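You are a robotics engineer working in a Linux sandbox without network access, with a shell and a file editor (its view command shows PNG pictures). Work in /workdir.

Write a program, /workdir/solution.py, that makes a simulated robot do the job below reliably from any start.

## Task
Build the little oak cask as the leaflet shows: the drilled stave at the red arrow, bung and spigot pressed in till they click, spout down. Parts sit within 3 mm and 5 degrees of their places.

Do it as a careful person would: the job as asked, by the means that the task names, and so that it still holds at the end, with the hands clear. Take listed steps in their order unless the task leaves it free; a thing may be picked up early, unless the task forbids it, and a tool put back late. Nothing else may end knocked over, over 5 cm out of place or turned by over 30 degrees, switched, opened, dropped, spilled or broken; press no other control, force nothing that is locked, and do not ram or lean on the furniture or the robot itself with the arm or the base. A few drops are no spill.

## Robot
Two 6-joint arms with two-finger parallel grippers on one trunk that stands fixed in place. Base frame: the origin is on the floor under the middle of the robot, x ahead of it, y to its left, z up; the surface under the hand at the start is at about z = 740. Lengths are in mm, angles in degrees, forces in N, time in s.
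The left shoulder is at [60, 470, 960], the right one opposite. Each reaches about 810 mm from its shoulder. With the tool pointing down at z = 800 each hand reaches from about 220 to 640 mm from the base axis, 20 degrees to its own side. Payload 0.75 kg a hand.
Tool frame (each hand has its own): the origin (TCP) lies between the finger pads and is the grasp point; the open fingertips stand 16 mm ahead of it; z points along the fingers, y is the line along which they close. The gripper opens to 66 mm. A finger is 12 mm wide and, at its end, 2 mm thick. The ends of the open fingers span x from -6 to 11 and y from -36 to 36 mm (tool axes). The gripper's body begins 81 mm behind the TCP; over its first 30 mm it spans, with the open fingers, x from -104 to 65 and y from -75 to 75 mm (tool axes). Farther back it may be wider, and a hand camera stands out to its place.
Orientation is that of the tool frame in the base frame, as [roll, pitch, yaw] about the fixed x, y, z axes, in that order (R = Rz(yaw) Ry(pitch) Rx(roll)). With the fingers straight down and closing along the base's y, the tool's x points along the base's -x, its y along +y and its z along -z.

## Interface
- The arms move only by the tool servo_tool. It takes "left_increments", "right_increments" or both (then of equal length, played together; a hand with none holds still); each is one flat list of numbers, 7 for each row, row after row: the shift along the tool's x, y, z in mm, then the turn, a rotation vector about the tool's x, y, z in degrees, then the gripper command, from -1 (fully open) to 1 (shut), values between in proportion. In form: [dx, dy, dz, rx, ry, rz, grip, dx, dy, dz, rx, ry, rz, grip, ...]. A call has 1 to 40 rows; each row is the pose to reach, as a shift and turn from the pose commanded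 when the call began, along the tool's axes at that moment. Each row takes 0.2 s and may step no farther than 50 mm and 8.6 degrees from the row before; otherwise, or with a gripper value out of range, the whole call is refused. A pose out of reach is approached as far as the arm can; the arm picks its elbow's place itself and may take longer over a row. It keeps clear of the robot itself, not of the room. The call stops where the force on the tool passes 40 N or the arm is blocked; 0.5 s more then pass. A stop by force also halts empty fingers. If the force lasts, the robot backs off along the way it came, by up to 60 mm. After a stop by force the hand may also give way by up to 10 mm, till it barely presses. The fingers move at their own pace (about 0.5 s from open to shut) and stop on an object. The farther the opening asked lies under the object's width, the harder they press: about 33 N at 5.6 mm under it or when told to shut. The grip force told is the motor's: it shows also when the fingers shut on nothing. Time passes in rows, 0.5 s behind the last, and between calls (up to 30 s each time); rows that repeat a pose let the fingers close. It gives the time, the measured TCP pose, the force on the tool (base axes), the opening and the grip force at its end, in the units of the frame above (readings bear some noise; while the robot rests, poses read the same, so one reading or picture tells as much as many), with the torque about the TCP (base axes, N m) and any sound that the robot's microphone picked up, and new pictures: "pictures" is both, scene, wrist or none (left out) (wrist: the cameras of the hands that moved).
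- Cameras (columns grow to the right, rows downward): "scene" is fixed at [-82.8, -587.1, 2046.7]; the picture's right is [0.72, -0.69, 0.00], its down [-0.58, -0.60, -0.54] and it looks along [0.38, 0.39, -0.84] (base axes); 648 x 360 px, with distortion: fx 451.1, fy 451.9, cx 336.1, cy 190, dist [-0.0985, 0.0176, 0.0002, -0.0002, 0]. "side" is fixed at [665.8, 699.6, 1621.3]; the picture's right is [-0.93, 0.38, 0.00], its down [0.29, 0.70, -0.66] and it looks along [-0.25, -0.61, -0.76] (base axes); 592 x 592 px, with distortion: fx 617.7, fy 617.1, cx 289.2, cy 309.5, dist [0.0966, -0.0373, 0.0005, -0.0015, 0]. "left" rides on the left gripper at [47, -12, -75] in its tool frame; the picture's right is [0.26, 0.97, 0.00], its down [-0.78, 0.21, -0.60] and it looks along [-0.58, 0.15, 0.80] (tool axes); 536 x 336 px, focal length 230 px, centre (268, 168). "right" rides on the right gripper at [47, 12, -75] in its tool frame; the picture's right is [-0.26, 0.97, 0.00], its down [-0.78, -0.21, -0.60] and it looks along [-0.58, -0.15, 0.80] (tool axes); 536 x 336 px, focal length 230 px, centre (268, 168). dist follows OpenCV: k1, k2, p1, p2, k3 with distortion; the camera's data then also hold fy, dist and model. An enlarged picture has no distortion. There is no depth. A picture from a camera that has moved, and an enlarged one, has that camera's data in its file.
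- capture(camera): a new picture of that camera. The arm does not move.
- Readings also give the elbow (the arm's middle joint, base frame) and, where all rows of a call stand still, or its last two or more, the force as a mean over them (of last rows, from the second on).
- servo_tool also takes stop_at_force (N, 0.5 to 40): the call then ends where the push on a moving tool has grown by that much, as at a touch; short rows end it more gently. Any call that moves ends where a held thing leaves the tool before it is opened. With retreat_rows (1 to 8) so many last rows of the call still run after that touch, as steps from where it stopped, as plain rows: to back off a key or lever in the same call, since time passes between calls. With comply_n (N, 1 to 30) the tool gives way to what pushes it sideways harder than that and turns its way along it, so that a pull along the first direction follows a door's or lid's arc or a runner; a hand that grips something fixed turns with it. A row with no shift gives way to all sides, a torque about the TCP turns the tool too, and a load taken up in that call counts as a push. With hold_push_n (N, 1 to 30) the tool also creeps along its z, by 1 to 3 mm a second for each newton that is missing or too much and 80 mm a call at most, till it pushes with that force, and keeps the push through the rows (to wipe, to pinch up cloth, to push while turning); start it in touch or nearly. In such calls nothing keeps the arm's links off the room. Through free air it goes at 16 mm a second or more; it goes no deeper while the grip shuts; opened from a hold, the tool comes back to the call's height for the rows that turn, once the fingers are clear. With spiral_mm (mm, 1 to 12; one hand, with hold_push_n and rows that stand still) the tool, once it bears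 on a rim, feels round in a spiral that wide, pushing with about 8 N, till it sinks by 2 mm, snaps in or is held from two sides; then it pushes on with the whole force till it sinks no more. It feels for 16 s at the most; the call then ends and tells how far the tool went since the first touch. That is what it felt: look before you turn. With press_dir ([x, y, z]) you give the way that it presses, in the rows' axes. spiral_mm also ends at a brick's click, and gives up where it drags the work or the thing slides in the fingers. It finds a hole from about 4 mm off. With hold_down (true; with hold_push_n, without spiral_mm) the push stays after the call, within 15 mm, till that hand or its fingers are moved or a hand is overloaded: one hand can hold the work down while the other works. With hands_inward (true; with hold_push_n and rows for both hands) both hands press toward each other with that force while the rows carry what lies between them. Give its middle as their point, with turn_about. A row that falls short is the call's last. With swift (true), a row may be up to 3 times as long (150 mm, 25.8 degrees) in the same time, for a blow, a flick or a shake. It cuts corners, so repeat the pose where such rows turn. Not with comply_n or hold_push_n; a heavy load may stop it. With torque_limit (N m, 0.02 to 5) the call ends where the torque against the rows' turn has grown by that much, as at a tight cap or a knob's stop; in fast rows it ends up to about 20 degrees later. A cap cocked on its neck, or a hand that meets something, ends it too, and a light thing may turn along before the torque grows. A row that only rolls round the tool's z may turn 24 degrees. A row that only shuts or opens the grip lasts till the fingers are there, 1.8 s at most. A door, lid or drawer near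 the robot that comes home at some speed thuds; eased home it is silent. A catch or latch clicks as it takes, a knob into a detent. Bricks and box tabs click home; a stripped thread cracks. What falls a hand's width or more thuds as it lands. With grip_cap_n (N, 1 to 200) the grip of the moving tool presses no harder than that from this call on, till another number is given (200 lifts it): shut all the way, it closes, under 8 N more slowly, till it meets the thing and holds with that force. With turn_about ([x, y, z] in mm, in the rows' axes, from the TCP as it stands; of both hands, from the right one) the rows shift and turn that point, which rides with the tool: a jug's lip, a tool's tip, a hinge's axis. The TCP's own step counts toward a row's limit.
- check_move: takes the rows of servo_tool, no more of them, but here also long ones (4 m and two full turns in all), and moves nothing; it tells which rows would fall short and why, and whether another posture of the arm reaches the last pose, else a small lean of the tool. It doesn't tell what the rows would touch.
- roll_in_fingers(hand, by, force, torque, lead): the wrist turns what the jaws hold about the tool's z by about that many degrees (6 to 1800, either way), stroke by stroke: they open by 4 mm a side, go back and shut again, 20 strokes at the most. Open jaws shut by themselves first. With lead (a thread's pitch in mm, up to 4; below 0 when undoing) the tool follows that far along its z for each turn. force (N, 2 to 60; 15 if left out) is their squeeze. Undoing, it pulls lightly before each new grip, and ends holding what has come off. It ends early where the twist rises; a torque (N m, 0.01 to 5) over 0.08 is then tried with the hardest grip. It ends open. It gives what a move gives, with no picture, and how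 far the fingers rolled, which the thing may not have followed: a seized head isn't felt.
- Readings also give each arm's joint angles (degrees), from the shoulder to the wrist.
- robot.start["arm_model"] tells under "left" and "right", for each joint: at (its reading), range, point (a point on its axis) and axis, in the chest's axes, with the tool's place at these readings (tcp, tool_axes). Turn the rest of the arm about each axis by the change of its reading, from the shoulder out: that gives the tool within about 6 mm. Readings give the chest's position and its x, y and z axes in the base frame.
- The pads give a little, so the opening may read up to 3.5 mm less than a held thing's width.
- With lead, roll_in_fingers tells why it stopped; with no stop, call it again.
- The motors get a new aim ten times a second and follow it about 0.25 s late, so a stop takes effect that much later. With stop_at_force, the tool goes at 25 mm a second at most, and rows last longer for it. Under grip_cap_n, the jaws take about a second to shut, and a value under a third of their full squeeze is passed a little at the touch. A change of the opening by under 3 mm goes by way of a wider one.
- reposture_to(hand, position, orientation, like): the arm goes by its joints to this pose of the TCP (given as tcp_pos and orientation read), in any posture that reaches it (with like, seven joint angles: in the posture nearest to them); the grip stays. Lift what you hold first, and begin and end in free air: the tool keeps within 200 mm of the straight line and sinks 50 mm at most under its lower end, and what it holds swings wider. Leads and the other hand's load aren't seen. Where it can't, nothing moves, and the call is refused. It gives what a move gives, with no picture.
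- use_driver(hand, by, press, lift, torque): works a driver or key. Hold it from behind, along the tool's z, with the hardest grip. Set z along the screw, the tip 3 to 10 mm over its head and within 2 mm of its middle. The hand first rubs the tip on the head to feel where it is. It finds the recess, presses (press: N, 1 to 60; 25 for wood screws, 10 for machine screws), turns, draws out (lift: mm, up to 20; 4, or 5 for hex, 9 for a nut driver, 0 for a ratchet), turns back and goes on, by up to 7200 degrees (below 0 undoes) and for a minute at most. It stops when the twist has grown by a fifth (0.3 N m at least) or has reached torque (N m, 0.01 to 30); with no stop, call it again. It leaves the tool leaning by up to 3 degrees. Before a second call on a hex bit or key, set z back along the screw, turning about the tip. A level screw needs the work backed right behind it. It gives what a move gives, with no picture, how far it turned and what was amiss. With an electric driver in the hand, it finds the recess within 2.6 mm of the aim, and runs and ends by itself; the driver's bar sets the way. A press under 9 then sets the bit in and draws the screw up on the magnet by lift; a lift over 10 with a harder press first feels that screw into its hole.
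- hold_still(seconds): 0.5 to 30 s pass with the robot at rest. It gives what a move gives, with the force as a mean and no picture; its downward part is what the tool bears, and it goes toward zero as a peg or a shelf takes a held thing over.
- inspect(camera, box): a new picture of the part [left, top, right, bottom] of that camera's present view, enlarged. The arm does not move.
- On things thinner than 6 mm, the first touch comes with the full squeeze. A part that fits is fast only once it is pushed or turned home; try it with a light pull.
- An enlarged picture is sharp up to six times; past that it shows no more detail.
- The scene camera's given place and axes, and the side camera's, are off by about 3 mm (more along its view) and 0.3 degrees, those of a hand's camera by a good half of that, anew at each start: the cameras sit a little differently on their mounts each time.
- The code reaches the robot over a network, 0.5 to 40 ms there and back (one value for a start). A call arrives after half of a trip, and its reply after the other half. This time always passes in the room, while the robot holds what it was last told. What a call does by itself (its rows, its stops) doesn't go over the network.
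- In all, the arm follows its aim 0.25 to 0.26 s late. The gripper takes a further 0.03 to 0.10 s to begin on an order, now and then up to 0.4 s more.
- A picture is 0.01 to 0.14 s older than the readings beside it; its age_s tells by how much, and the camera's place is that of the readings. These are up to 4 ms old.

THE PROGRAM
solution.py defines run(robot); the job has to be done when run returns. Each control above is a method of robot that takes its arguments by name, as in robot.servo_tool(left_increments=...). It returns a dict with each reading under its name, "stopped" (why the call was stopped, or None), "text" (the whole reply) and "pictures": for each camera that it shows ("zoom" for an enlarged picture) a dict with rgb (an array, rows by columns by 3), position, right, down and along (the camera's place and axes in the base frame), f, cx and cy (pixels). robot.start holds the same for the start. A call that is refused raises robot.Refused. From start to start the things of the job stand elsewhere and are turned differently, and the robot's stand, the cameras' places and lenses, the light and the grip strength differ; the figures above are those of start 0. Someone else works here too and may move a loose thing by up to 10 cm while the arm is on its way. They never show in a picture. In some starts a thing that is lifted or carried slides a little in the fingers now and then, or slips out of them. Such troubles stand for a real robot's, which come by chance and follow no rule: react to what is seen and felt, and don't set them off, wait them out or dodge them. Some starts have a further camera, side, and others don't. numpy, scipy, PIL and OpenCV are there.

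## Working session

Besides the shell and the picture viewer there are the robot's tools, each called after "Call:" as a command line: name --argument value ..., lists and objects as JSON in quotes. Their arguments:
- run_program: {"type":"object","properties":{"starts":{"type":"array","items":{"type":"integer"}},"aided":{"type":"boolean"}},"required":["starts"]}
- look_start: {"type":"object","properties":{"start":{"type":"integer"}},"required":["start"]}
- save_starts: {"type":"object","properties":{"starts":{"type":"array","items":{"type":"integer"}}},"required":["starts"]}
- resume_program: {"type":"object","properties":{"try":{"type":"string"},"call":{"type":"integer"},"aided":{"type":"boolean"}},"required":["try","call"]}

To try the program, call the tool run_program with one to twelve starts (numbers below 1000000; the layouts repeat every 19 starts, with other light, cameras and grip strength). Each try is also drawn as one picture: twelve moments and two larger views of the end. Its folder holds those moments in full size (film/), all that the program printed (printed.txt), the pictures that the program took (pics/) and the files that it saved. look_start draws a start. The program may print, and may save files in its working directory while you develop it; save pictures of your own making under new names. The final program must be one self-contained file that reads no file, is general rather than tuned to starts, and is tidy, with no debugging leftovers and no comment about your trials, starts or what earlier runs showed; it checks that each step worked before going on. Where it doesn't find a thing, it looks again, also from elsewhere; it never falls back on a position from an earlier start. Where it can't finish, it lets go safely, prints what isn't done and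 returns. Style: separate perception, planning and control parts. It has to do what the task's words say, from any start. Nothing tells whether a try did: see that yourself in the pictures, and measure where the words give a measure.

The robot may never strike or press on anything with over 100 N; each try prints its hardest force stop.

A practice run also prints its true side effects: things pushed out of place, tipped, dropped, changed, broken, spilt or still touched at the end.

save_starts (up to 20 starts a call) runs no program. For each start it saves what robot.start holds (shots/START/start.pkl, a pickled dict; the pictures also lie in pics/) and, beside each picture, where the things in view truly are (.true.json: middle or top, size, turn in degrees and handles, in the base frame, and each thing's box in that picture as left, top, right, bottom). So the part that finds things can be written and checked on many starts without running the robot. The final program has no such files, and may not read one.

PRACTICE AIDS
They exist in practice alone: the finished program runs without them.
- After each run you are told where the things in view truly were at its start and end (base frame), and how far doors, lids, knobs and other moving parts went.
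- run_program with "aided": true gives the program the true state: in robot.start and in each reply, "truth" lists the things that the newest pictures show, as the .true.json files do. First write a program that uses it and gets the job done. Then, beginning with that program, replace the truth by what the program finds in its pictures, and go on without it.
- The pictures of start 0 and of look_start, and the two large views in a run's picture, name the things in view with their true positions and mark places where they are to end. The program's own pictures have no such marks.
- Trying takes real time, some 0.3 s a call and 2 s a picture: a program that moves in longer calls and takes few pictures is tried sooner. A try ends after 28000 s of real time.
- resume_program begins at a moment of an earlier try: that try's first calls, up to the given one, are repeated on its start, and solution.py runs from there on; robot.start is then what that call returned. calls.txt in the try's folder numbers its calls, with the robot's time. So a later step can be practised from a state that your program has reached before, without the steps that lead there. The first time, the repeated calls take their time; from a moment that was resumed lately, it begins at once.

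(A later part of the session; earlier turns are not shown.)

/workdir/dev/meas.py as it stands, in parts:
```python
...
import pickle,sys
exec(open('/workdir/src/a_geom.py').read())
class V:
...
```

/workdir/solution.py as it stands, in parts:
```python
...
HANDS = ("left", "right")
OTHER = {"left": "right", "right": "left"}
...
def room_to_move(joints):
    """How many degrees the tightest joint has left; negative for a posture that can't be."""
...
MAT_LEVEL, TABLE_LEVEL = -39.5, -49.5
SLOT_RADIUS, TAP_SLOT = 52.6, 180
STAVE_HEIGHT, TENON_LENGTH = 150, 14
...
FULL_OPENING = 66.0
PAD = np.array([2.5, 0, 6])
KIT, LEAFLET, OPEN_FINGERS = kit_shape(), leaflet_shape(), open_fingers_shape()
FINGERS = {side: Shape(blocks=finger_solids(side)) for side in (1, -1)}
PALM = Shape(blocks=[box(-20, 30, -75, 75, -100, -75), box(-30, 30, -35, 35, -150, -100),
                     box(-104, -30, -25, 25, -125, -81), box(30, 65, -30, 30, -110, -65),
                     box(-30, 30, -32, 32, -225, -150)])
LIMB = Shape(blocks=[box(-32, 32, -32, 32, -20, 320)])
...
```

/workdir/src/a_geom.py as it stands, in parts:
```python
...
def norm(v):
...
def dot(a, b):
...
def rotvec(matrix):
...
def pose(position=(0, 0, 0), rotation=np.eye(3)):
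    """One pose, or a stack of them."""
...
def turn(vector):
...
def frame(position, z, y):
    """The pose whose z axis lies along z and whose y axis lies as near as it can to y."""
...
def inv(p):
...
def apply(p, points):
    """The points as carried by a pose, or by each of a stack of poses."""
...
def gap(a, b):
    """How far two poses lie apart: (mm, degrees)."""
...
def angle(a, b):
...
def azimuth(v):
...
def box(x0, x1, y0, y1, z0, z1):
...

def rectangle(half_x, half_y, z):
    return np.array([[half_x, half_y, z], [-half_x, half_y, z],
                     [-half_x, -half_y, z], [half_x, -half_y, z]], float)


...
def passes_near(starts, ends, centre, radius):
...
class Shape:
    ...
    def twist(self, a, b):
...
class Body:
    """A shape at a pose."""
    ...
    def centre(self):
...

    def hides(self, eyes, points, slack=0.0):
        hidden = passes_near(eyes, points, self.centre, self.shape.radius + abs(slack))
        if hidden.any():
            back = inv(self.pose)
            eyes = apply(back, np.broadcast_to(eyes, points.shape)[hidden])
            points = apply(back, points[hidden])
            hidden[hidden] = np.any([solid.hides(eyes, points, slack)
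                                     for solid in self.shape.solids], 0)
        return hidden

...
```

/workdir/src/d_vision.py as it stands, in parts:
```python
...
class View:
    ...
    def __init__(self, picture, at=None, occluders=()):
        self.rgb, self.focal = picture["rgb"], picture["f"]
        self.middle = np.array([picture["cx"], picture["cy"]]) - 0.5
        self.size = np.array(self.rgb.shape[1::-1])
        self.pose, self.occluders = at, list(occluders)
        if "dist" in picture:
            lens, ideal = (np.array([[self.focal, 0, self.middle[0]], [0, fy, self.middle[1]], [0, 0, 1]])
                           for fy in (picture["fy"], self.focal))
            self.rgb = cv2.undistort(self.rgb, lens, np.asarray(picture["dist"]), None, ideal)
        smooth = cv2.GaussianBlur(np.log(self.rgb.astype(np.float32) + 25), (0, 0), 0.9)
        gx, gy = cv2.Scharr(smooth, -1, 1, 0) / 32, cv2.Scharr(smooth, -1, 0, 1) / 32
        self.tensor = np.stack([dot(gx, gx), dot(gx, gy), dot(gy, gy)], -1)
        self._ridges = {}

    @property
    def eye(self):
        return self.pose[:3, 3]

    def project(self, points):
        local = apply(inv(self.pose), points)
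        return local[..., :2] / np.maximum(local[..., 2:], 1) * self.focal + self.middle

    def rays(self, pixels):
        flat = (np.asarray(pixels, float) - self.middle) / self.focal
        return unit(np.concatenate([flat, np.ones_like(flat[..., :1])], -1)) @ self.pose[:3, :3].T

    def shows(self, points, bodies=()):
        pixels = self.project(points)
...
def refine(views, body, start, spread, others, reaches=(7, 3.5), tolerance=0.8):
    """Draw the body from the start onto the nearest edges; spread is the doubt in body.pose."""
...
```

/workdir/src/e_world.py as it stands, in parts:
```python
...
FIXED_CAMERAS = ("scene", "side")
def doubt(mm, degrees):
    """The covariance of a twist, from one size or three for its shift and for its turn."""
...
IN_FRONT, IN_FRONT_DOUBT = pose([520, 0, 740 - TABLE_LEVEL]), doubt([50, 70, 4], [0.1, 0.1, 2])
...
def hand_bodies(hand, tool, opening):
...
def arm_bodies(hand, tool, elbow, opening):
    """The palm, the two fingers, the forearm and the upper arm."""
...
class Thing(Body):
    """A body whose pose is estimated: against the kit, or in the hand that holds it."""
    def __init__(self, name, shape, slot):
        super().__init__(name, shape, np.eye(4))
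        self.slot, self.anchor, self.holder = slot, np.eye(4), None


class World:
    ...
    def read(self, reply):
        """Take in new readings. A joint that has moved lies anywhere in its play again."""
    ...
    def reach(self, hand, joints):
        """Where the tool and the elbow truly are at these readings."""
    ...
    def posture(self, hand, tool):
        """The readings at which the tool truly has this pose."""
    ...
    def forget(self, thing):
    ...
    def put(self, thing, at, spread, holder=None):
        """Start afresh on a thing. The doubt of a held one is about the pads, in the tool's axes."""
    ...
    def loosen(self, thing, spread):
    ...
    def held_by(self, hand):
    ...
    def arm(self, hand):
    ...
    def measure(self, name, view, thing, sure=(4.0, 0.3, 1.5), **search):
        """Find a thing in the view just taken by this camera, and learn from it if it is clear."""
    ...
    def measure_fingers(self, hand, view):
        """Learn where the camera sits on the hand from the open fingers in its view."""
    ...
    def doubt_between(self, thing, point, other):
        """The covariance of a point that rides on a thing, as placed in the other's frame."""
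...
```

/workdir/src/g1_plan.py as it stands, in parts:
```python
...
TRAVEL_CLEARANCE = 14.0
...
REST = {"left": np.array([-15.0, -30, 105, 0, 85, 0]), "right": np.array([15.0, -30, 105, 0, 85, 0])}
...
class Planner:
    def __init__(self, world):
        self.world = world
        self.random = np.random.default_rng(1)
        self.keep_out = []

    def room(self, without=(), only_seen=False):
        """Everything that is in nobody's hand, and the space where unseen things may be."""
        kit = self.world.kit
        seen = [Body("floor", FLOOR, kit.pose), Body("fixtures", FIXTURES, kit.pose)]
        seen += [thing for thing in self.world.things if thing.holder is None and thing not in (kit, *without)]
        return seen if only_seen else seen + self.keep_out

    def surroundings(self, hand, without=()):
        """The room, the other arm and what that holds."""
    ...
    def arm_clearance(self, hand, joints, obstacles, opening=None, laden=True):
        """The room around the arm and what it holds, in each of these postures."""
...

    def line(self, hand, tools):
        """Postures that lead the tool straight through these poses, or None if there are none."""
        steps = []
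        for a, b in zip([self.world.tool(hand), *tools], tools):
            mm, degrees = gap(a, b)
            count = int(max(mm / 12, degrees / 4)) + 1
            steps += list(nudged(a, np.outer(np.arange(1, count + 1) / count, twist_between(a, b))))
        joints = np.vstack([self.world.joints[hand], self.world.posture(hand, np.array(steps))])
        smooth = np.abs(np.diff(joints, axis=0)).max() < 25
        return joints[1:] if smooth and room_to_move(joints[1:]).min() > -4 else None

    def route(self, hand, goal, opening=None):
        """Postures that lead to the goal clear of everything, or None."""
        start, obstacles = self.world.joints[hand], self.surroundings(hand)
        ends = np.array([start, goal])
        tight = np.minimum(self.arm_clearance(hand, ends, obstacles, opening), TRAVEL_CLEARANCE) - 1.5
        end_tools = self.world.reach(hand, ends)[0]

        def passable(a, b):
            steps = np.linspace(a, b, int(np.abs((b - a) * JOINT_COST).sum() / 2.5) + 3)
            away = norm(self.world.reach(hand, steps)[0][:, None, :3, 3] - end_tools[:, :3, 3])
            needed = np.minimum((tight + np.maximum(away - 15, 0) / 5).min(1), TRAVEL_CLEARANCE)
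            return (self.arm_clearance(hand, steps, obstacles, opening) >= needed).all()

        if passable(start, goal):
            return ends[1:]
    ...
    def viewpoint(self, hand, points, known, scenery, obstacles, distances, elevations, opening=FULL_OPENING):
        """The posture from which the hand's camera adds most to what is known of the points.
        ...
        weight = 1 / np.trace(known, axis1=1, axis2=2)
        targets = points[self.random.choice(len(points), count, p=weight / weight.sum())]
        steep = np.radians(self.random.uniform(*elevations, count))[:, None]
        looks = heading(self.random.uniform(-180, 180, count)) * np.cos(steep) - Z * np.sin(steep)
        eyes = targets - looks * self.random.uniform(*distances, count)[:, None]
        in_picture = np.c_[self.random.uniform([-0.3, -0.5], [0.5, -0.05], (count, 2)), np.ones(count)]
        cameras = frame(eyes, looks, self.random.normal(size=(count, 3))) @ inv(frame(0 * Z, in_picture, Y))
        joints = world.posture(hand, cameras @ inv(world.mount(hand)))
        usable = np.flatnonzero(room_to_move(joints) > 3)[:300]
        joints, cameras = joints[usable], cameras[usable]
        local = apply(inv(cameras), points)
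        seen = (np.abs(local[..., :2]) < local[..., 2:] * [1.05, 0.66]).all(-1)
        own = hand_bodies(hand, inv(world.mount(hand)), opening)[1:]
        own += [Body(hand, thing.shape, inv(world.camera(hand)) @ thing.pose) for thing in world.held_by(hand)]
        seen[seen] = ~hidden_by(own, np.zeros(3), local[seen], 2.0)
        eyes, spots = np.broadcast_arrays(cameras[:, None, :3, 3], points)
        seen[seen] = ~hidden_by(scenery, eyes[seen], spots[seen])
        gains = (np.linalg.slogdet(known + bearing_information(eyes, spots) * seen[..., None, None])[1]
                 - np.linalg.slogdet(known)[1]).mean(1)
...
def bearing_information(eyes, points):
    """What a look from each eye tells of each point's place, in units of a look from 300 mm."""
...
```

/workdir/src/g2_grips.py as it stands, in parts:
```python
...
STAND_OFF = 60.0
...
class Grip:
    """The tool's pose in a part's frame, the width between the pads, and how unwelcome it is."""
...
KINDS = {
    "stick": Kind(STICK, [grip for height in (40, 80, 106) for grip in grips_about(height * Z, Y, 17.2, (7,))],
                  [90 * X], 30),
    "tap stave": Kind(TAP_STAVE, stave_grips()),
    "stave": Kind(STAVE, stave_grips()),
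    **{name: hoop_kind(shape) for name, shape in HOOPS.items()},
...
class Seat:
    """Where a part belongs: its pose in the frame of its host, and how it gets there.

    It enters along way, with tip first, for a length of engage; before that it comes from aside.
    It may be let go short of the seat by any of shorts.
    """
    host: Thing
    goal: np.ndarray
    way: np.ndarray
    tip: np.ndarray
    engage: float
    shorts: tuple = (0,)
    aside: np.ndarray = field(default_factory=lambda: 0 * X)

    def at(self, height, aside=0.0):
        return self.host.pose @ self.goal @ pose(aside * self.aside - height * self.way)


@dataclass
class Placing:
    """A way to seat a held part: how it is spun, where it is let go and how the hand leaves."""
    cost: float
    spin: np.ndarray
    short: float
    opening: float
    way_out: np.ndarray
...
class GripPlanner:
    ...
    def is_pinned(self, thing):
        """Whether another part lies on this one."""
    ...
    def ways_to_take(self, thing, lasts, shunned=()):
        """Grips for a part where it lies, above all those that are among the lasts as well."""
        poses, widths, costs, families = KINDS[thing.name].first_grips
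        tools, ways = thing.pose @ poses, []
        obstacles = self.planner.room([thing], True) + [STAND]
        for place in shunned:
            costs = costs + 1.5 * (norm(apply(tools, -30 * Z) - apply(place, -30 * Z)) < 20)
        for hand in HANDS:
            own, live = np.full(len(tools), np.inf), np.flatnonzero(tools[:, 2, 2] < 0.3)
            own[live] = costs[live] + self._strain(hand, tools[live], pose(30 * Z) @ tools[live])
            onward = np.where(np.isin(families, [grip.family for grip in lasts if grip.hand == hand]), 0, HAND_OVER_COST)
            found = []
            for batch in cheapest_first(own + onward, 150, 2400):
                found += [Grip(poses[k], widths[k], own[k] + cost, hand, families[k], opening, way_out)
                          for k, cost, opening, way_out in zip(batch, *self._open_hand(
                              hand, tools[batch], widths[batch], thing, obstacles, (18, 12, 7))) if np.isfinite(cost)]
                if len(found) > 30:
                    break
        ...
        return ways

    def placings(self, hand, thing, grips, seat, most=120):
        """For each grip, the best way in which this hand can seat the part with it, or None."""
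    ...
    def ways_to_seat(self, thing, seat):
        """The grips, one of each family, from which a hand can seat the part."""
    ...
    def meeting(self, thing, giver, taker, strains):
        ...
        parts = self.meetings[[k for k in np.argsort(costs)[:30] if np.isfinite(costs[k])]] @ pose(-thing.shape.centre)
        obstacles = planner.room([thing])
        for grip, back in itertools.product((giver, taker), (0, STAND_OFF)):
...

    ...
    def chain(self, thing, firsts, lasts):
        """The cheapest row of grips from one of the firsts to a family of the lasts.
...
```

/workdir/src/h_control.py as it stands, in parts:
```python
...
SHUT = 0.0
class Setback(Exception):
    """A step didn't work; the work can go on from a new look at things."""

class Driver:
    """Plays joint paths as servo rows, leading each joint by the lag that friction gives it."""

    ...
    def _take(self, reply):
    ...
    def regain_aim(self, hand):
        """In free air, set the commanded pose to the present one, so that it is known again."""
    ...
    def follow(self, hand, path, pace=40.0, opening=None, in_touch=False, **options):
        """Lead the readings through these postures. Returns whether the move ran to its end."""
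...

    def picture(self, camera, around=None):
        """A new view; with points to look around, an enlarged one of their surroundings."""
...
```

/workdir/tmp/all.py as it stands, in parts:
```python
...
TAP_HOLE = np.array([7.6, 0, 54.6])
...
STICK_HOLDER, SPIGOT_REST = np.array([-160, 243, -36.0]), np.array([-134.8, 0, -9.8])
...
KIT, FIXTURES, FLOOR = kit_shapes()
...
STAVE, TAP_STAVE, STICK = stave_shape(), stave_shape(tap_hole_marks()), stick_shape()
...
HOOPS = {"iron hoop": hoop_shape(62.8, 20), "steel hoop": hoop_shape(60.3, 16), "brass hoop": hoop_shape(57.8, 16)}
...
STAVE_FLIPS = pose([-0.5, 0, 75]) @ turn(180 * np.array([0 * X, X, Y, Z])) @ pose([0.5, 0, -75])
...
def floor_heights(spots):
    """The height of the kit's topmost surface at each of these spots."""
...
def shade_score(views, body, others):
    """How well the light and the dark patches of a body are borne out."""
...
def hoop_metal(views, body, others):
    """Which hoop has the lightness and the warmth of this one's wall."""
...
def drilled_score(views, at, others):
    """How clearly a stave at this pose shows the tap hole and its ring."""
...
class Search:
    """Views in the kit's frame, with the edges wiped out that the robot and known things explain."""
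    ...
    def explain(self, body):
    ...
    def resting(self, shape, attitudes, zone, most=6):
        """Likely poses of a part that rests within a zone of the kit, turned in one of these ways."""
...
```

```bash
cd /workdir && python - <<'E'
p='src/g1_plan.py';s=open(p).read()
s=s.replace('''        self.keep_out = []

    def room(self, without=(), only_seen=False):
        """Everything that is in nobody's hand, and the space where unseen things may be."""
        kit = self.world.kit
        seen = [Body("floor", FLOOR, kit.pose), Body("fixtures", FIXTURES, kit.pose)]
        seen += [thing for thing in self.world.things if thing.holder is None and thing not in (kit, *without)]
        return seen if only_seen else seen + self.keep_out
''','''        self.unseen_height = STAVE_HEIGHT

    def room(self, without=()):
        """The floor, and then everything else that is in nobody's hand."""
        kit = self.world.kit
        return [Body("floor", FLOOR, kit.pose), Body("fixtures", FIXTURES, kit.pose),
                *[thing for thing in self.world.things if thing.holder is None and thing not in (kit, *without)]]
''')
s=s.replace('''    def line(self, hand, tools):''','''    def headroom(self, hand, joints):
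        """How far the hand and what it holds stay above the height that unseen things may reach."""
        world = self.world
        bodies = hand_bodies(hand, world.tool(hand), FULL_OPENING) + world.held_by(hand)
        corners = np.vstack([apply(inv(world.tool(hand)) @ body.pose, body.shape.corners) for body in bodies])
        return apply(world.reach(hand, joints)[0], corners)[..., 2].min(-1) - world.kit.pose[2, 3] - self.unseen_height

    def line(self, hand, tools):''')
s=s.replace('''        end_tools = self.world.reach(hand, ends)[0]
''','''        end_tools, low = self.world.reach(hand, ends)[0], self.headroom(hand, ends) - 6
''')
s=s.replace('''            needed = np.minimum((tight + np.maximum(away - 15, 0) / 5).min(1), TRAVEL_CLEARANCE)
            return (self.arm_clearance(hand, steps, obstacles, opening) >= needed).all()
''','''            away = np.maximum(away - 15, 0)
            return ((self.headroom(hand, steps) >= np.minimum((low + away / 3).min(1), 0)).all()
                    and (self.arm_clearance(hand, steps, obstacles, opening)
                         >= np.minimum((tight + away / 5).min(1), TRAVEL_CLEARANCE)).all())
''')
s=s.replace('''        usable = np.flatnonzero(room_to_move(joints) > 3)[:300]
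''','''        usable = np.flatnonzero(room_to_move(joints) > 3)
        usable = usable[self.headroom(hand, joints[usable]) > 0][:300]
''')
open(p,'w').write(s)
p='src/g2_grips.py';s=open(p).read()
s=s.replace("room([thing], True)","room([thing])")
s=s.replace('''    It enters along way, with tip first, for a length of engage; before that it comes from aside.
    It may be let go short of the seat by any of shorts.
    """
    host: Thing
    goal: np.ndarray
    way: np.ndarray
    tip: np.ndarray
    engage: float
''','''    It enters along way, with tip first, for a length of engage, if the tip is within play of the
    line; before that it comes from aside. It may be let go short of the seat by any of shorts.
    """
    host: Thing
    goal: np.ndarray
    way: np.ndarray
    tip: np.ndarray
    engage: float
    play: float
''')
s=s.replace('''        return self.host.pose @ self.goal @ pose(aside * self.aside - height * self.way)
''','''        return self.host.pose @ self.goal @ pose(aside * self.aside - height * self.way)

    def miss(self, thing):
        """How far the part's tip is from its place: short of it, and off its line; and its slant."""
        relative = inv(self.at(0)) @ thing.pose
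        offset = apply(relative, self.tip) - self.tip
        is_round = len(KINDS[thing.name].spins) > 1
        return (-offset @ self.way, norm(np.cross(offset, self.way)),
                angle(relative[:3, 2], Z) if is_round else norm(rotvec(relative)))
''')
open(p,'w').write(s)
p='src/e_world.py';s=open(p).read()
s=s.replace("self.slot, self.anchor, self.holder = slot, np.eye(4), None","self.slot, self.anchor, self.holder, self.seated = slot, np.eye(4), None, False")
open(p,'w').write(s)
p='src/d_vision.py';s=open(p).read()
s=s.replace('''        smooth = cv2.GaussianBlur(np.log(self.rgb.astype(np.float32) + 25), (0, 0), 0.9)
        gx, gy = cv2.Scharr(smooth, -1, 1, 0) / 32, cv2.Scharr(smooth, -1, 0, 1) / 32
        self.tensor = np.stack([dot(gx, gx), dot(gx, gy), dot(gy, gy)], -1)
        self._ridges = {}
''','''        self._ridges = {}

    @cached_property
    def tensor(self):
        smooth = cv2.GaussianBlur(np.log(self.rgb.astype(np.float32) + 25), (0, 0), 0.9)
        gx, gy = cv2.Scharr(smooth, -1, 1, 0) / 32, cv2.Scharr(smooth, -1, 0, 1) / 32
        return np.stack([dot(gx, gx), dot(gx, gy), dot(gy, gy)], -1)

    def seen_from(self, origin):
        """The same view, with its poses given in another frame."""
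        other, back = copy.copy(self), inv(origin)
        other.pose, other._ridges = back @ self.pose, {}
        other.occluders = [body.moved(back) for body in self.occluders]
        return other
''')
open(p,'w').write(s)
p='src/a_geom.py';s=open(p).read()
s=s.replace('''    def hides(self, eyes, points, slack=0.0):
        hidden = passes_near(eyes, points, self.centre''','''    def moved(self, by):
        return Body(self.name, self.shape, by @ self.pose)

    def hides(self, eyes, points, slack=0.0):
        hidden = passes_near(eyes, points, self.centre''')
s=s.replace('''def rectangle(''','''def ball(centre, radius):
    return centre + radius * np.vstack([np.eye(3), -np.eye(3)])


def rectangle(''')
open(p,'w').write(s)
p='src/h_control.py';s=open(p).read()
a=s.index('    def picture(self')
s=s[:a]+'''    def outlook(self, camera):
        """A stand-in view that tells where things would appear in the camera's picture."""
        return self.world.view(camera, self.robot.start["pictures"][camera])

    def picture(self, camera, around=None):
        """A new view; with points to look around, an enlarged one of their surroundings."""
        if around is None:
            return self.world.view(camera, self.robot.capture(camera=camera)["pictures"][camera])
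        whole = self.outlook(camera)
        pixels = whole.project(around)
        low, high = pixels.min(0), pixels.max(0)
        half = whole.size / 2 * np.clip(((high - low + 8) / whole.size).max(), 1 / 6, 1)
        middle = np.clip((low + high) / 2, half, whole.size - half)
        frame_box = np.r_[middle - half, middle + half].astype(int).tolist()
        return self.world.view(camera, self.robot.inspect(camera=camera, box=frame_box)["pictures"]["zoom"])


class Mover(Driver):
    """Moves that keep clear of what the world knows."""

    def __init__(self, robot, planner):
        super().__init__(robot, planner.world)
        self.planner = planner

    def go(self, hand, joints, opening=None):
        """Travel to a posture; the other arm makes way if it has to."""
        widest = None if opening is None else max(opening, self.world.opening[hand])
        route = self.planner.route(hand, joints, widest)
        if route is None and joints is not REST[hand]:
            self.park(OTHER[hand])
            route = self.planner.route(hand, joints, widest)
        if route is None:
            raise Setback(f"no way for the {hand} arm")
        if not self.follow(hand, route, opening=opening):
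            raise Setback(f"the {hand} arm was stopped on its way")
        if not self.aim_is_known[hand]:
            self.regain_aim(hand)
            self.follow(hand, joints)

    def go_to(self, hand, tool, opening=None):
        joints = self.world.posture(hand, tool)
        if room_to_move(joints) < -2:
            raise Setback(f"a pose is out of the {hand} arm's reach")
        self.go(hand, joints, opening)

    def park(self, hand):
        if np.abs(self.world.joints[hand] - REST[hand]).max() > 2:
            self.go(hand, REST[hand])

    def slide(self, hand, *tools, pace=12.0, **options):
        """Lead the tool straight through these poses."""
        path = self.planner.line(hand, tools)
        if path is None:
            raise Setback(f"the {hand} arm can't follow a line")
        if not self.follow(hand, path, pace, **options):
            raise Setback(f"the {hand} hand was stopped")

    def settle(self, hand, tool, point, within):
        """Make good what the last move fell short of a pose, as measured at a point."""
        for _ in range(3):
            if norm(apply(self.world.tool(hand) @ inv(tool), point) - point) < within:
                break
            self.slide(hand, tool)
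'''
open(p,'w').write(s)
E
cat > src/i_eyes.py <<'E'


# ======================================================================================
# Looking: choosing pictures, and keeping the world up to date with them.
# ======================================================================================

# Zones of the table, as their corners in the kit's frame.
LEFT_ZONE, RIGHT_ZONE = np.array([[-235, 70], [235, 530]]), np.array([[-215, -440], [150, -80]])
HOLDER_ZONE, MIDDLE_ZONE = np.array([[-240, 110], [-100, 250]]), np.array([[-240, -140], [190, 140]])
USUAL_ZONES = {"stave": LEFT_ZONE, "tap stave": LEFT_ZONE, "stick": HOLDER_ZONE, "bung": HOLDER_ZONE,
               "spigot": MIDDLE_ZONE, "lid": RIGHT_ZONE, **dict.fromkeys(HOOPS, RIGHT_ZONE)}
HOMES = {"stick": pose(STICK_HOLDER), "bung": pose([-160, 187.1, -17.8]), "spigot": pose(SPIGOT_REST)}
LEAST_SCORES = {"stick": 20, "bung": 12, "spigot": 15, "lid": 40, **dict.fromkeys(HOOPS, 40)}
CLEARLY = (8.0, 0.45, 1.5)


def within(zone, point):
    return ((point[:2] > zone[0]) & (point[:2] < zone[1])).all()


def spots_on(thing, centre=None, reach=np.inf, most=24):
    """Some edge points of a thing: all over it, or near a point."""
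    points = apply(thing.pose, thing.shape.points)
    points = points if centre is None else points[norm(points - centre) < reach]
    return points[::len(points) // most + 1]


class Eyes:
    def __init__(self, mover):
        self.mover, self.planner, self.world = mover, mover.planner, mover.world
        self.fixed = [name for name in FIXED_CAMERAS if name in self.world.mounts]

    def look(self, camera, things=(), around=None, **search):
        """Take a picture and measure the kit and these things. Returns the view and those found."""
        view = self.mover.picture(camera, around)
        self.world.measure(camera, view, self.world.kit)
        return view, [thing for thing in things if self.world.measure(camera, view, thing, **search)]

    def can_see(self, camera, spots):
        return self.mover.outlook(camera).shows(spots, self.world.things).mean() > 0.2

    def move_to_see(self, hand, spots, known, distances, elevations, avoid=()):
        """Bring a hand's camera to where it adds most to what is known of the spots."""
        world, planner = self.world, self.planner
        opening = world.opening[hand] if world.held_by(hand) else FULL_OPENING
        scenery = [thing for thing in world.things if thing.holder != hand] + world.arm(OTHER[hand])
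        for _ in range(3):
            found = planner.viewpoint(hand, spots, known, scenery, planner.surroundings(hand) + list(avoid),
                                      distances, elevations, opening)
            if found and found[1] > 0 and planner.route(hand, found[0], opening) is not None:
                self.mover.go(hand, found[0], None if world.held_by(hand) else opening)
                return True
        return False

    def get_bearings(self):
        """Find the kit and the leaflet, and learn how each arm differs from its readings."""
        world, mover = self.world, self.mover
        for hand in HANDS:
            world.measure_fingers(hand, mover.picture(hand))
            mover.regain_aim(hand)
            mover.follow(hand, REST[hand])
        table = apply(IN_FRONT, box(-240, 330, -450, 450, TABLE_LEVEL, 10))
        views = [(camera, mover.picture(camera, table)) for camera in self.fixed]
        if not [1 for camera, view in views if world.measure(camera, view, world.kit, samples=8000)]:
            raise Setback("the kit isn't to be seen")
        leaflet = world.add("leaflet", LEAFLET, world.kit.pose @ pose([190, 0, TABLE_LEVEL]),
                            doubt([20, 35, 2], [0.3, 1.5, 9]))
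        world.measure(*views[0], leaflet)
        base = spots_on(world.kit, world.kit.pose[:3, 3], 120)
        for hand in HANDS:
            known, found = np.tile(0.05 * np.eye(3), (len(base), 1, 1)), 0
            for _ in range(5):
                if found < 2 and self.move_to_see(hand, base, known, (270, 360), (45, 85)):
                    view = mover.picture(hand)
                    world.measure_fingers(hand, view)
                    found += bool(world.measure(hand, view, world.kit, (30, 0.4, 5), samples=5000))
                    known = known + bearing_information(view.eye, base)
            mover.park(hand)

    def gather_views(self, zone, count):
        """Views of a zone from several sides, in the kit's frame."""
        world = self.world
        hand = "left" if apply(world.kit.pose, np.r_[zone.mean(0), 0])[1] > 0 else "right"
        hand = OTHER[hand] if world.held_by(hand) else hand
        self.mover.park(OTHER[hand])
        spots = np.stack(np.meshgrid(*np.linspace(*zone, 9).T), -1).reshape(-1, 2)
        spots = apply(world.kit.pose, np.c_[spots, floor_heights(spots) + 30])
        views, known = [], np.tile(0.08 * np.eye(3), (len(spots), 1, 1))
        for _ in range(count):
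            if self.move_to_see(hand, spots, known, (240, 380), (50, 88)):
                small = np.ptp(zone, axis=0).max() < 200
                view = self.look(hand, around=spots if small else None)[0]
                known = known + bearing_information(view.eye, spots) * view.shows(spots, world.things)[:, None, None]
                views.append(view.seen_from(world.kit.pose))
        self.mover.park(hand)
        return views + [self.look(camera, around=spots)[0].seen_from(world.kit.pose) for camera in self.fixed]

    def lacking(self, name):
        """How many parts of this name are nowhere in the world; the tap stave counts as a stave."""
        if "stave" in name:
            return 10 - sum("stave" in thing.name for thing in self.world.things)
        return 1 - sum(thing.name == name for thing in self.world.things)

    def take_stock(self, zone, names, count):
        """Look over a zone: check the loose parts known there, and seek the lacking ones of these names."""
        world, views = self.world, self.gather_views(zone, count)
        bodies = {thing: thing.moved(inv(world.kit.pose)) for thing in world.things if thing.holder is None}
        for thing, body in list(bodies.items()):
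            if thing.name in KINDS and not thing.seated and within(zone, body.centre):
                others = [other for other in bodies.values() if other is not body]
                fit = refine(views, body, body.pose, doubt(2, 2), others)
                if fit.share < 0.42:
                    world.forget(thing)
                    del bodies[thing]
                else:
                    body.pose = fit.pose
                    world.put(thing, world.kit.pose @ fit.pose, fit.spread + doubt(1, 1))
        search = Search(views, bodies.values())

        def add(name, fit):
            thing = world.add(name, KINDS[name].shape, world.kit.pose @ fit.pose, fit.spread + doubt(1, 1))
            if name == "stave":
                thing.drilled = drilled_score(views, fit.pose, search.known)
            else:
                search.explain(Body(name, thing.shape, fit.pose))

        for name in HOMES:
            if name in names and self.lacking(name):
                fit = search.fit(KINDS[name].shape, HOMES[name])
                if fit.score > LEAST_SCORES[name] and fit.share > 0.5:
                    add(name, fit)
        if "stave" in names or "tap stave" in names:
            for fit in search.staves(self.lacking("stave")) if self.lacking("stave") else ():
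                add("stave", fit)
        for name in [name for name in names if name in LEAST_SCORES and self.lacking(name)]:
            shape = KINDS[name].shape
            fits = [search.fit(shape, at) for at in search.resting(shape, KINDS[name].rests, zone)]
            if name in HOOPS:
                fits = [fit for fit in fits if hoop_metal(views, Body(name, shape, fit.pose), search.known) == name]
            best = max(fits, key=lambda fit: fit.score, default=None)
            if best and best.score > LEAST_SCORES[name]:
                add(name, best)

    def survey(self):
        """The first look over the whole table."""
        self.take_stock(RIGHT_ZONE, ["lid", *HOOPS, "spigot"], 4)
        self.take_stock(LEFT_ZONE, ["stick", "stave"], 8)
        self.planner.unseen_height = 12
        self.take_stock(HOLDER_ZONE, ["stick", "bung"], 3)

    def check_ends(self, thing, views):
        """Turn a stave over or end for end if the views, in the kit's frame, show it so."""
        back = inv(self.world.kit.pose)
        others = [other.moved(back) for other in self.world.things if other is not thing]
        fits = []
        for at in back @ thing.pose @ STAVE_FLIPS:
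            fit = locate(views, Body("", STAVE, at), doubt(3, 3), others, 2, 400)
            fits.append(replace(fit, score=fit.score + shade_score(views, Body("", STAVE, fit.pose), others)))
        best = max(fits, key=lambda fit: fit.score)
        if best.score > fits[0].score + 4:
            self.world.put(thing, self.world.kit.pose @ best.pose, doubt(2, 2), thing.holder)

    def study(self, thing, hand, count, centre=None, host=None, avoid=()):
        """Measure a thing from new viewpoints of a free hand: all of it, or its part around a centre.

        Returns the views that showed it, in the kit's frame.
        """
        world, views = self.world, []
        spots = spots_on(thing, centre, 60)
        known = np.tile(0.15 * np.eye(3), (len(spots), 1, 1))
        for attempt in range(count + 2):
            if len(views) == count or not self.move_to_see(hand, spots, known, (170, 280), (10, 85), avoid):
                break
            view, found = self.look(hand, [thing], sure=CLEARLY)
            if not found:
                world.loosen(thing, doubt(4, 5))
                found = world.measure(hand, view, thing, CLEARLY, samples=5000)
            if found:
                view = self.look(hand, [*filter(None, [host]), thing], np.vstack([spots, ball(spots.mean(0), 55)]))[0]
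                views.append(view.seen_from(world.kit.pose))
            known = known + bearing_information(view.eye, spots) * view.shows(spots, world.things)[:, None, None]
        return views

    def watch(self, thing, centre, host=None):
        """Measure a thing around a centre in every camera that shows it. Returns whether any found it."""
        spots, seen = spots_on(thing, centre, 60), False
        for camera in (*HANDS, *self.fixed):
            near = camera in self.fixed or norm(self.world.camera(camera)[:3, 3] - centre) < 380
            if near and self.can_see(camera, spots):
                seen |= thing in self.look(camera, [*filter(None, [host]), thing], np.vstack([spots, ball(centre, 55)]))[1]
        return seen

    def find_tap_stave(self):
        """Look closely at the staves, the likeliest first, till one shows the tap hole."""
        world = self.world
        staves = [thing for thing in world.things if thing.name == "stave" and not thing.seated]
        for thing in sorted(staves, key=lambda thing: -thing.drilled):
            hand = "left" if thing.centre[1] > 0 else "right"
            views = self.study(thing, hand, 2, apply(thing.pose, TAP_HOLE))
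            back = inv(world.kit.pose)
            thing.drilled = drilled_score(views, back @ thing.pose, [other.moved(back) for other in world.things])
            if thing.drilled > 5:
                thing.name, thing.shape = "tap stave", TAP_STAVE
                return
E
cat > src/j_skills.py <<'E'


# ======================================================================================
# Control: taking a part up, passing it on and seating it.
# ======================================================================================

IN_A_NEW_GRIP = doubt([2.5, 1.2, 2.5], 4.5)
AFTER_A_CARRY = doubt([1.2, 0.4, 1.2], [1, 2, 1])


class Hands:
    def __init__(self, eyes, grips):
        self.eyes, self.grips, self.mover, self.world = eyes, grips, eyes.mover, eyes.world

    def grip_on(self, thing):
        """The grip by which a part is held now."""
        hand = thing.holder
        return Grip(inv(thing.pose) @ self.world.tool(hand), self.world.opening[hand] + 1.5, hand=hand)

    def _close_on(self, thing, grip):
        """Come to a grip from a stand-off, looking on the way, and shut the fingers."""
        hand, mover = grip.hand, self.mover

        def tool_at(distance):
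            tool = thing.pose @ grip.pose
            return pose(distance * (-tool[:3, 2] if grip.way_out is None else grip.way_out)) @ tool

        mover.go_to(hand, tool_at(STAND_OFF), FULL_OPENING)
        planned = thing.pose
        self.world.loosen(thing, doubt(1.5, 1.5))
        if not self.eyes.look(hand, [thing], sure=CLEARLY)[1]:
            raise Lost(thing)
        if np.any(np.array(gap(planned @ grip.pose, thing.pose @ grip.pose)) > (4, 5) if not thing.holder else 0):
            raise Setback(f"the {thing.name} has shifted")
        mover.slide(hand, tool_at(22), opening=grip.opening)
        self.eyes.look(hand, [thing])
        mover.settle(hand, tool_at(22), tool_at(22)[:3, 3], 1.5)
        mover.slide(hand, tool_at(0), pace=8, in_touch=True)
        width = mover.grip(hand, SHUT)
        if not min(grip.width - 5, 5) < width < max(grip.width + 5, 42 * (grip.family < 0)):
            mover.grip(hand, grip.opening)
            mover.slide(hand, tool_at(STAND_OFF))
            raise Setback(f"the fingers didn't get hold of the {thing.name}")

    def take(self, thing, grip):
        hand, world = grip.hand, self.world
        self._close_on(thing, grip)
        askew = np.abs(grip.pose[:3, 1]).max() < 0.999 and grip.family < 0
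        world.put(thing, thing.pose, IN_A_NEW_GRIP + askew * doubt(2, 8), hand)
        self.mover.slide(hand, pose(30 * Z) @ world.tool(hand), pace=8)
        self.make_sure_of(thing)

    def make_sure_of(self, thing):
        """Measure how a part sits in the hand."""
        if not self.eyes.look(thing.holder, [thing], sure=CLEARLY, samples=5000)[1]:
            if not self.eyes.study(thing, OTHER[thing.holder], 1):
                raise Lost(thing)

    def pass_on(self, thing, taker, meeting):
        """Give a part from the hand that holds it to the other."""
        giver, world, mover = thing.holder, self.world, self.mover
        mover.go_to(giver, meeting @ inv(thing.pose) @ world.tool(giver))
        world.loosen(thing, AFTER_A_CARRY)
        self._close_on(thing, replace(taker, opening=taker.width + 18))
        opening = world.opening[giver] + 16
        mover.grip(giver, opening)
        world.put(thing, thing.pose, IN_A_NEW_GRIP, taker.hand)
        mover.slide(giver, world.tool(giver) @ pose(-STAND_OFF * Z))
        if not self.eyes.look(giver, [thing], sure=CLEARLY)[1]:
            self.make_sure_of(thing)
        else:
            self.eyes.look(taker.hand, [thing])

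    def seat(self, thing, seat, placing):
        """Line a held part up with its seat by sight, lead it in and let it go."""
        hand, world, mover, eyes = thing.holder, self.world, self.mover, self.eyes
        host = None if seat.host is world.kit else seat.host

        def tool_at(height, aside=0):
            return seat.at(height, aside) @ placing.spin @ inv(thing.pose) @ world.tool(hand)

        def tip():
            return apply(thing.pose, seat.tip)

        mover.go_to(hand, tool_at(seat.engage + 20, 1))
        world.loosen(thing, AFTER_A_CARRY)
        later = [body for tool in (tool_at(placing.short), pose(STAND_OFF * placing.way_out) @ tool_at(placing.short))
                 for body in arm_bodies(hand, *world.reach(hand, world.posture(hand, tool)), placing.opening)]
        if not eyes.study(thing, OTHER[hand], 2, tip(), host, later):
            raise Lost(thing)
        if seat.aside.any():
            mover.slide(hand, tool_at(seat.engage + 5, 1))
            eyes.watch(thing, tip(), host)
        mover.slide(hand, tool_at(seat.engage + 3))
        for _ in range(12):
            eyes.watch(thing, tip(), host)
            height, off, slant = seat.miss(thing)
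            if height < seat.engage - 2:
                break
            if off < seat.play and slant < 1.2 and height > seat.engage + 1:
                mover.slide(hand, tool_at(seat.engage - 4), pace=4, in_touch=True)
            else:
                mover.slide(hand, tool_at(seat.engage + 2.5), pace=4)
        else:
            mover.slide(hand, tool_at(seat.engage + 20, 1))
            raise Setback(f"the {thing.name} doesn't go in")
        mover.slide(hand, tool_at(placing.short - 1), pace=4, in_touch=True)
        eyes.watch(thing, tip(), host)
        mover.grip(hand, placing.opening)
        world.put(thing, seat.at(0) @ placing.spin, doubt([1.5, 1.5, 3], 2))
        mover.slide(hand, pose(STAND_OFF * placing.way_out) @ world.tool(hand))
        eyes.watch(thing, tip(), host)
        height, off, slant = seat.miss(thing)
        thing.seated = True
E
cat > src/k_job.py <<'E'


# ======================================================================================
# The job, in the leaflet's order.
# ======================================================================================

STAVE_ORDER = (0, 36, -36, 72, -72, 108, -108, 144, -144)


class Job:
    def __init__(self, robot):
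        self.world = World(robot.start)
        self.planner = Planner(self.world)
        self.grips = GripPlanner(self.planner)
        self.mover = Mover(robot, self.planner)
        self.eyes = Eyes(self.mover)
        self.hands = Hands(self.eyes, self.grips)
        self.shunned = []

    def steps(self):
        """Each part's name and its seat."""
        kit = self.world.kit
        yield "stick", Seat(kit, pose(-16 * Z), -Z, 0 * Z, 16, 0.7)
        for slot in (TAP_SLOT, *STAVE_ORDER):
            yield ("tap stave" if slot == TAP_SLOT else "stave",
                   Seat(kit, turn(slot * Z) @ pose(SLOT_RADIUS * X), -Z, -TENON_LENGTH * Z, TENON_LENGTH, 0.5,
                        (0, 4, 7), 14 * X * (slot not in (TAP_SLOT, 0))))

    def fetch(self, name, seat):
        world, grips = self.world, self.grips
        if name == "tap stave" and not any(thing.name == name for thing in world.things):
            self.eyes.find_tap_stave()
        loose = [thing for thing in world.things if thing.name == name and not thing.seated]
        if not loose:
            self.eyes.take_stock(USUAL_ZONES[name], [name], 6)
            return
        lasts = grips.ways_to_seat(loose[0], seat)
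        for thing in sorted(loose, key=lambda thing: (grips.is_pinned(thing), -thing.centre[2])):
            if not grips.ways_to_take(thing, lasts, self.shunned):
                continue
            hand = "left" if thing.centre[1] > 0 else "right"
            world.loosen(thing, doubt(1.5, 1.5))
            views = self.eyes.study(thing, hand, 1)
            if not views:
                raise Lost(thing)
            if "stave" in name:
                self.eyes.check_ends(thing, views)
            plan = grips.chain(thing, grips.ways_to_take(thing, lasts, self.shunned), lasts)
            if plan:
                self.shunned.append(thing.pose @ plan[1].pose)
                return self.hands.take(thing, plan[1])
        raise Setback(f"no {name} can be gripped")

    def advance(self, name, seat):
        """Bring the part of this step one stage nearer to its seat."""
        held = [thing for thing in self.world.things if thing.holder]
        if not held:
            return self.fetch(name, seat)
        thing = held[0]
        grip = self.hands.grip_on(thing)
        placing = self.grips.placings(grip.hand, thing, [grip], seat)[0]
        if placing:
            return self.hands.seat(thing, seat, placing)
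        plan = self.grips.chain(thing, [grip], self.grips.ways_to_seat(thing, seat))
        if not plan:
            raise Setback(f"no way to pass the {name} on")
        self.hands.pass_on(thing, *plan[2:])

    def build(self):
        if len(self.world.things) == 1:
            self.eyes.get_bearings()
            self.eyes.survey()
        for number, (name, seat) in enumerate(self.steps()):
            setbacks = 0
            while sum(thing.seated for thing in self.world.things) <= number:
                try:
                    self.advance(name, seat)
                except Setback as setback:
                    print(setback)
                    setbacks += 1
                    if setbacks > 2:
                        return
                    if isinstance(setback, Lost) and not setback.thing.holder:
                        self.world.forget(setback.thing)


def run(robot):
    Job(robot).build()
E
python - <<'E'
p='/workdir/src/h_control.py';s=open(p).read()
s=s.replace('''class Driver:''','''class Lost(Setback):
    def __init__(self, thing):
        super().__init__(f"the {thing.name} isn't where it was")
        self.thing = thing


class Driver:''')
open(p,'w').write(s)
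E
cat > dev/rec.py <<'E'


# ---- development only: logging, recording and checkpoints
import os,pickle,time,glob,json,traceback,resource,builtins
CFG=json.load(open('/workdir/dev/cfg.json'))
np.set_printoptions(precision=2,suppress=True,linewidth=200)
_S=dict(n=0,calls=0,clock=0,depth=0);_LOG=open('log.txt','a');_MOV=open('moves.txt','a')
def log(*a): builtins.print(f"{_S['calls']:4d} {_S['clock']:6.1f} {time.process_time():5.0f} "+' '*_S['depth'],*a,file=_LOG,flush=True)
def print(*a): log('PRINT',*a)
class Proxy:
    def __init__(s,r,start): s.r,s.start,s.Refused=r,start,r.Refused
    def __getattr__(s,k):
        def f(**kw):
            _S['calls']+=1;o=getattr(s.r,k)(**kw);_S['clock']=o.get('clock',_S['clock'])
            if o.get('stopped'):log('STOPPED',k,o['stopped'])
            for l in o['text'].split('\n'):
                if 'sound' in l or 'heard' in l or 'click' in l or 'thud' in l:log('SOUND',l[:200])
            return o
        return f
def _short(a):
    if isinstance(a,Body):return f"{a.name}@{apply(inv(_J.world.kit.pose),a.centre).round()}"
    if isinstance(a,Grip):return f"G({a.hand},w{a.width:.0f},o{a.opening:.0f},c{a.cost:.1f},f{a.family},p{apply(a.pose,PAD).round()},y{a.pose[:3,1].round(2)},z{a.pose[:3,2].round(2)})"
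    if isinstance(a,Placing):return f"P(c{a.cost:.1f},s{a.short},o{a.opening:.0f})"
    if isinstance(a,Seat):return f"S({azimuth(a.goal[:3,3]):.0f})"
    if isinstance(a,(str,int,float)):return str(a)
    return '.'
def trace(cls,*names):
    for name in names:
        def wrap(f,name=name):
            def g(self,*a,**k):
                log(name,*map(_short,a));_S['depth']+=1
                try:return f(self,*a,**k)
                finally:_S['depth']-=1
            return g
        if hasattr(cls,name):setattr(cls,name,wrap(getattr(cls,name)))
trace(Hands,'take','pass_on','seat','press','drag','lay_down','push_home');trace(Eyes,'study','take_stock','find_tap_stave');trace(Job,'recover')
_pic=Driver.picture
def _picture(self,camera,around=None):
    _flush();v=_pic(self,camera,around);_S['n']+=1;_S['view']=(self.world,camera,v,_S['n'],[]);return v
Driver.picture=_picture
def _flush():
    if _S.get('view'):
        w,name,v,n,notes=_S.pop('view')
        log(f'v{n} {name} f{v.focal:.0f}',*notes)
        if CFG.get('save',1):
            d=dict(name=name,rgb=cv2.imencode('.jpg',v.rgb,[1,96])[1],f=v.focal,c=v.middle+.5,pose=_S.pop('vpose',v.pose),occ=[(b.name,'palm' if b.shape is PALM else 'limb' if b.shape is LIMB else [k for k in FINGERS if FINGERS[k] is b.shape][0],b.pose) for b in v.occluders],things=_S.pop('things',None) or [(t.name,t.pose,t.holder) for t in w.things],tag='')
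            pickle.dump(d,open(f'v{n:03d}.pkl','wb'))
_loc=locate
def locate(*a,**k):
    _S['fit']=_loc(*a,**k);return _S['fit']
_meas=World._measure
def _measure(self,name,view,body,*a):
    before=inv(self.camera(name))@body.pose;r=_meas(self,name,view,body,*a);f=_S['fit']
    if _S.get('view'):
        d=body.shape.twist(before,inv(self.camera(name))@body.pose) if r else np.zeros(6)
        _S['view'][4].append(f"| {body.name[:5]} {'' if r else 'NO '}{f.score:.0f}/{f.share:.2f}/{f.lead:.0f}"+(f" d{norm(d[:3]):.1f},{norm(d[3:]):.1f}" if r else ''))
        _S['things']=[(t.name,t.pose,t.holder) for t in self.things]
    return r
World._measure=_measure
_miss=Seat.miss
def _m(self,thing):
    _flush();r=_miss(self,thing);rel=inv(self.at(0))@thing.pose
    log('miss',np.array(r),'tip',apply(rel,self.tip)-self.tip,'rot',rotvec(rel),'sd',np.sqrt(np.diag(_J.world.doubt_between(thing,self.tip,self.host))));return r
Seat.miss=_m
_pl=Driver._play
def _play(self,hand,aims,**o):
    _flush();r=_pl(self,hand,aims,**o);R=self.reply
    builtins.print(json.dumps([_S['calls'],hand,self.aim_is_known[hand],*[np.round(x,3).tolist() for x in (self.aim[hand],self.world.joints[hand],R[hand+'_force'],R[hand+'_wrist_torque'],R[hand+'_gripper_width'])]]),file=_MOV,flush=True);return r
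Driver._play=_play
_gr=Driver.grip
def _grip(self,hand,opening):
    r=_gr(self,hand,opening);log('grip',hand,round(opening,1),'->',r,'F',self.reply[hand+'_force']);return r
Driver.grip=_grip
_add=World.add
def _a(self,name,*a):
    t=_add(self,name,*a);log('add',_short(t));return t
World.add=_a
_fg=World.forget
def _f(self,t):log('forget',_short(t));_fg(self,t)
World.forget=_f
_adv=Job.advance
def _advance(self,name,seat):
    _flush();w,m=self.world,self.mover
    ck=dict(start=m.robot.start,S={k:_S[k] for k in('n','calls','clock')},w={k:v for k,v in vars(w).items() if k not in('things','kit')},things=[{k:v for k,v in vars(t).items() if k!='shape'} for t in w.things],
        m={k:v for k,v in vars(m).items() if k not in('robot','world','planner','reply')},unseen=self.planner.unseen_height,j={k:v for k,v in vars(self).items() if isinstance(v,(list,dict,int))})
    st=ck.pop('start')
    if not os.path.exists('start.pkl'):pickle.dump(st,open('start.pkl','wb'))
    ck['tcp']=[m.reply[h+'_tcp_pos'] for h in HANDS]
    pickle.dump(ck,open(f"ck{_S['calls']:04d}.pkl",'wb'));log('== CK',name,_short(seat),'seated',sum(t.seated for t in w.things))
    if sum(t.seated for t in w.things)>=CFG.get('stop',99):raise StopIteration
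    return _adv(self,name,seat)
Job.advance=_advance
def run(robot):
    global _J
    ck=None
    if CFG.get('resume'):
        ck=pickle.load(open(CFG['resume'],'rb'));start=pickle.load(open(os.path.dirname(CFG['resume'])+'/start.pkl','rb'))
    _J=J=Job(Proxy(robot,start if ck else robot.start))
    if ck:
        w=J.world;vars(w).update(ck['w']);_S.update(ck['S']);vars(J.mover).update(ck['m']);vars(J).update(ck['j']);J.planner.unseen_height=ck['unseen'];w.things=[]
        for d in ck['things']:
            t=w.kit if d['name']=='kit' else Thing(d['name'],LEAFLET if d['name']=='leaflet' else KINDS[d['name']].shape,0);vars(t).update(d);w.things.append(t)
        log('resumed',ck['tcp'],[robot.start.get(h+'_tcp_pos') for h in HANDS])
        if 'left_tcp_pos' in robot.start:J.mover._take(robot.start)
    try:
        if CFG.get('exp'):exec(open(CFG['exp']).read(),globals());experiment(J)
        else:J.build()
    except StopIteration:pass
    except Exception:log(traceback.format_exc());builtins.print('EXC',traceback.format_exc()[-300:])
    _flush();log('END',resource.getrusage(0).ru_maxrss//1024,'MB');builtins.print('seated',sum(t.seated for t in J.world.things),'cpu',round(time.process_time()))
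E
cat > dev/mk.sh <<'E'
#!/bin/bash
cd /workdir; echo "${1:-{\}}" > dev/cfg.json; cat src/*.py dev/rec.py > solution.py; python -c "import ast;ast.parse(open('solution.py').read())"; cat dev/cfg.json
E
chmod +x dev/mk.sh; sed -i 's/self.slot, self.anchor, self.holder, self.seated = slot, np.eye(4), None, False/self.slot, self.anchor, self.holder, self.seated, self.drilled = slot, np.eye(4), None, False, 0.0/' src/e_world.py; dev/mk.sh '{"stop":3}'; python -m pyflakes solution.py 2>/dev/null | head
```

```text
{"stop":3}
```

Call:
run_program --starts '[0]'

```text
start 0: the program ran to its end; ended at 464 s after 266 calls; force stops 0; side effects: none; picture: runs/013_start0/film.png
truly, at the start (base frame, mm): tap stave middle [447.0, 170.0, 836.0], turned -90.0 degrees; oak stave middle [474.0, 140.0, 776.0], turned -72.0 degrees; oak stave middle [507.0, 350.0, 758.0], turned -176.0 degrees; oak stave middle [672.0, 308.0, 755.0], turned -89.0 degrees; oak stave middle [552.0, 224.0, 836.0], turned -90.0 degrees; oak stave middle [628.0, 254.0, 763.0], turned 154.0 degrees; oak stave middle [639.0, 70.0, 753.0], turned 31.0 degrees; oak stave middle [397.0, 364.0, 756.0], turned 121.0 degrees; oak stave middle [412.0, 404.0, 764.0], turned -169.0 degrees; oak stave middle [460.0, 228.0, 774.0], turned 80.0 degrees; iron hoop middle [566.0, -406.0, 760.0], turned 19.0 degrees; steel hoop middle [359.0, -115.0, 758.0], turned 96.0 degrees; brass hoop middle [355.0, -335.0, 758.0], turned -30.0 degrees; charred stick middle [358.0, 223.0, 813.0], turned -90.0 degrees; cask lid middle [600.0, -199.0, 766.0], turned -16.0 degrees; cork bung middle [321.0, 145.0, 764.0], turned -43.0 degrees
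truly, at the end (base frame, mm): tap stave middle [465.0, -20.0, 858.0], turned -89.0 degrees; oak stave middle [474.0, 140.0, 776.0], turned -72.0 degrees; oak stave middle [507.0, 350.0, 758.0], turned -176.0 degrees; oak stave middle [673.0, 308.0, 755.0], turned -89.0 degrees; oak stave middle [572.0, -20.0, 858.0], turned 90.0 degrees; oak stave middle [629.0, 254.0, 762.0], turned 153.0 degrees; oak stave middle [639.0, 70.0, 753.0], turned 30.0 degrees; oak stave middle [397.0, 364.0, 756.0], turned 121.0 degrees; oak stave middle [412.0, 405.0, 764.0], turned -169.0 degrees; oak stave middle [460.0, 228.0, 774.0], turned 80.0 degrees; iron hoop middle [566.0, -406.0, 760.0], turned 19.0 degrees; steel hoop middle [359.0, -115.0, 758.0], turned 96.0 degrees; brass hoop middle [355.0, -335.0, 758.0], turned -30.0 degrees; charred stick middle [519.0, -20.0, 835.0], turned -91.0 degrees; cask lid middle [600.0, -199.0, 766.0], turned -16.0 degrees; cork bung middle [321.0, 145.0, 764.0], turned -43.0 degrees
seated 3 cpu 142
```

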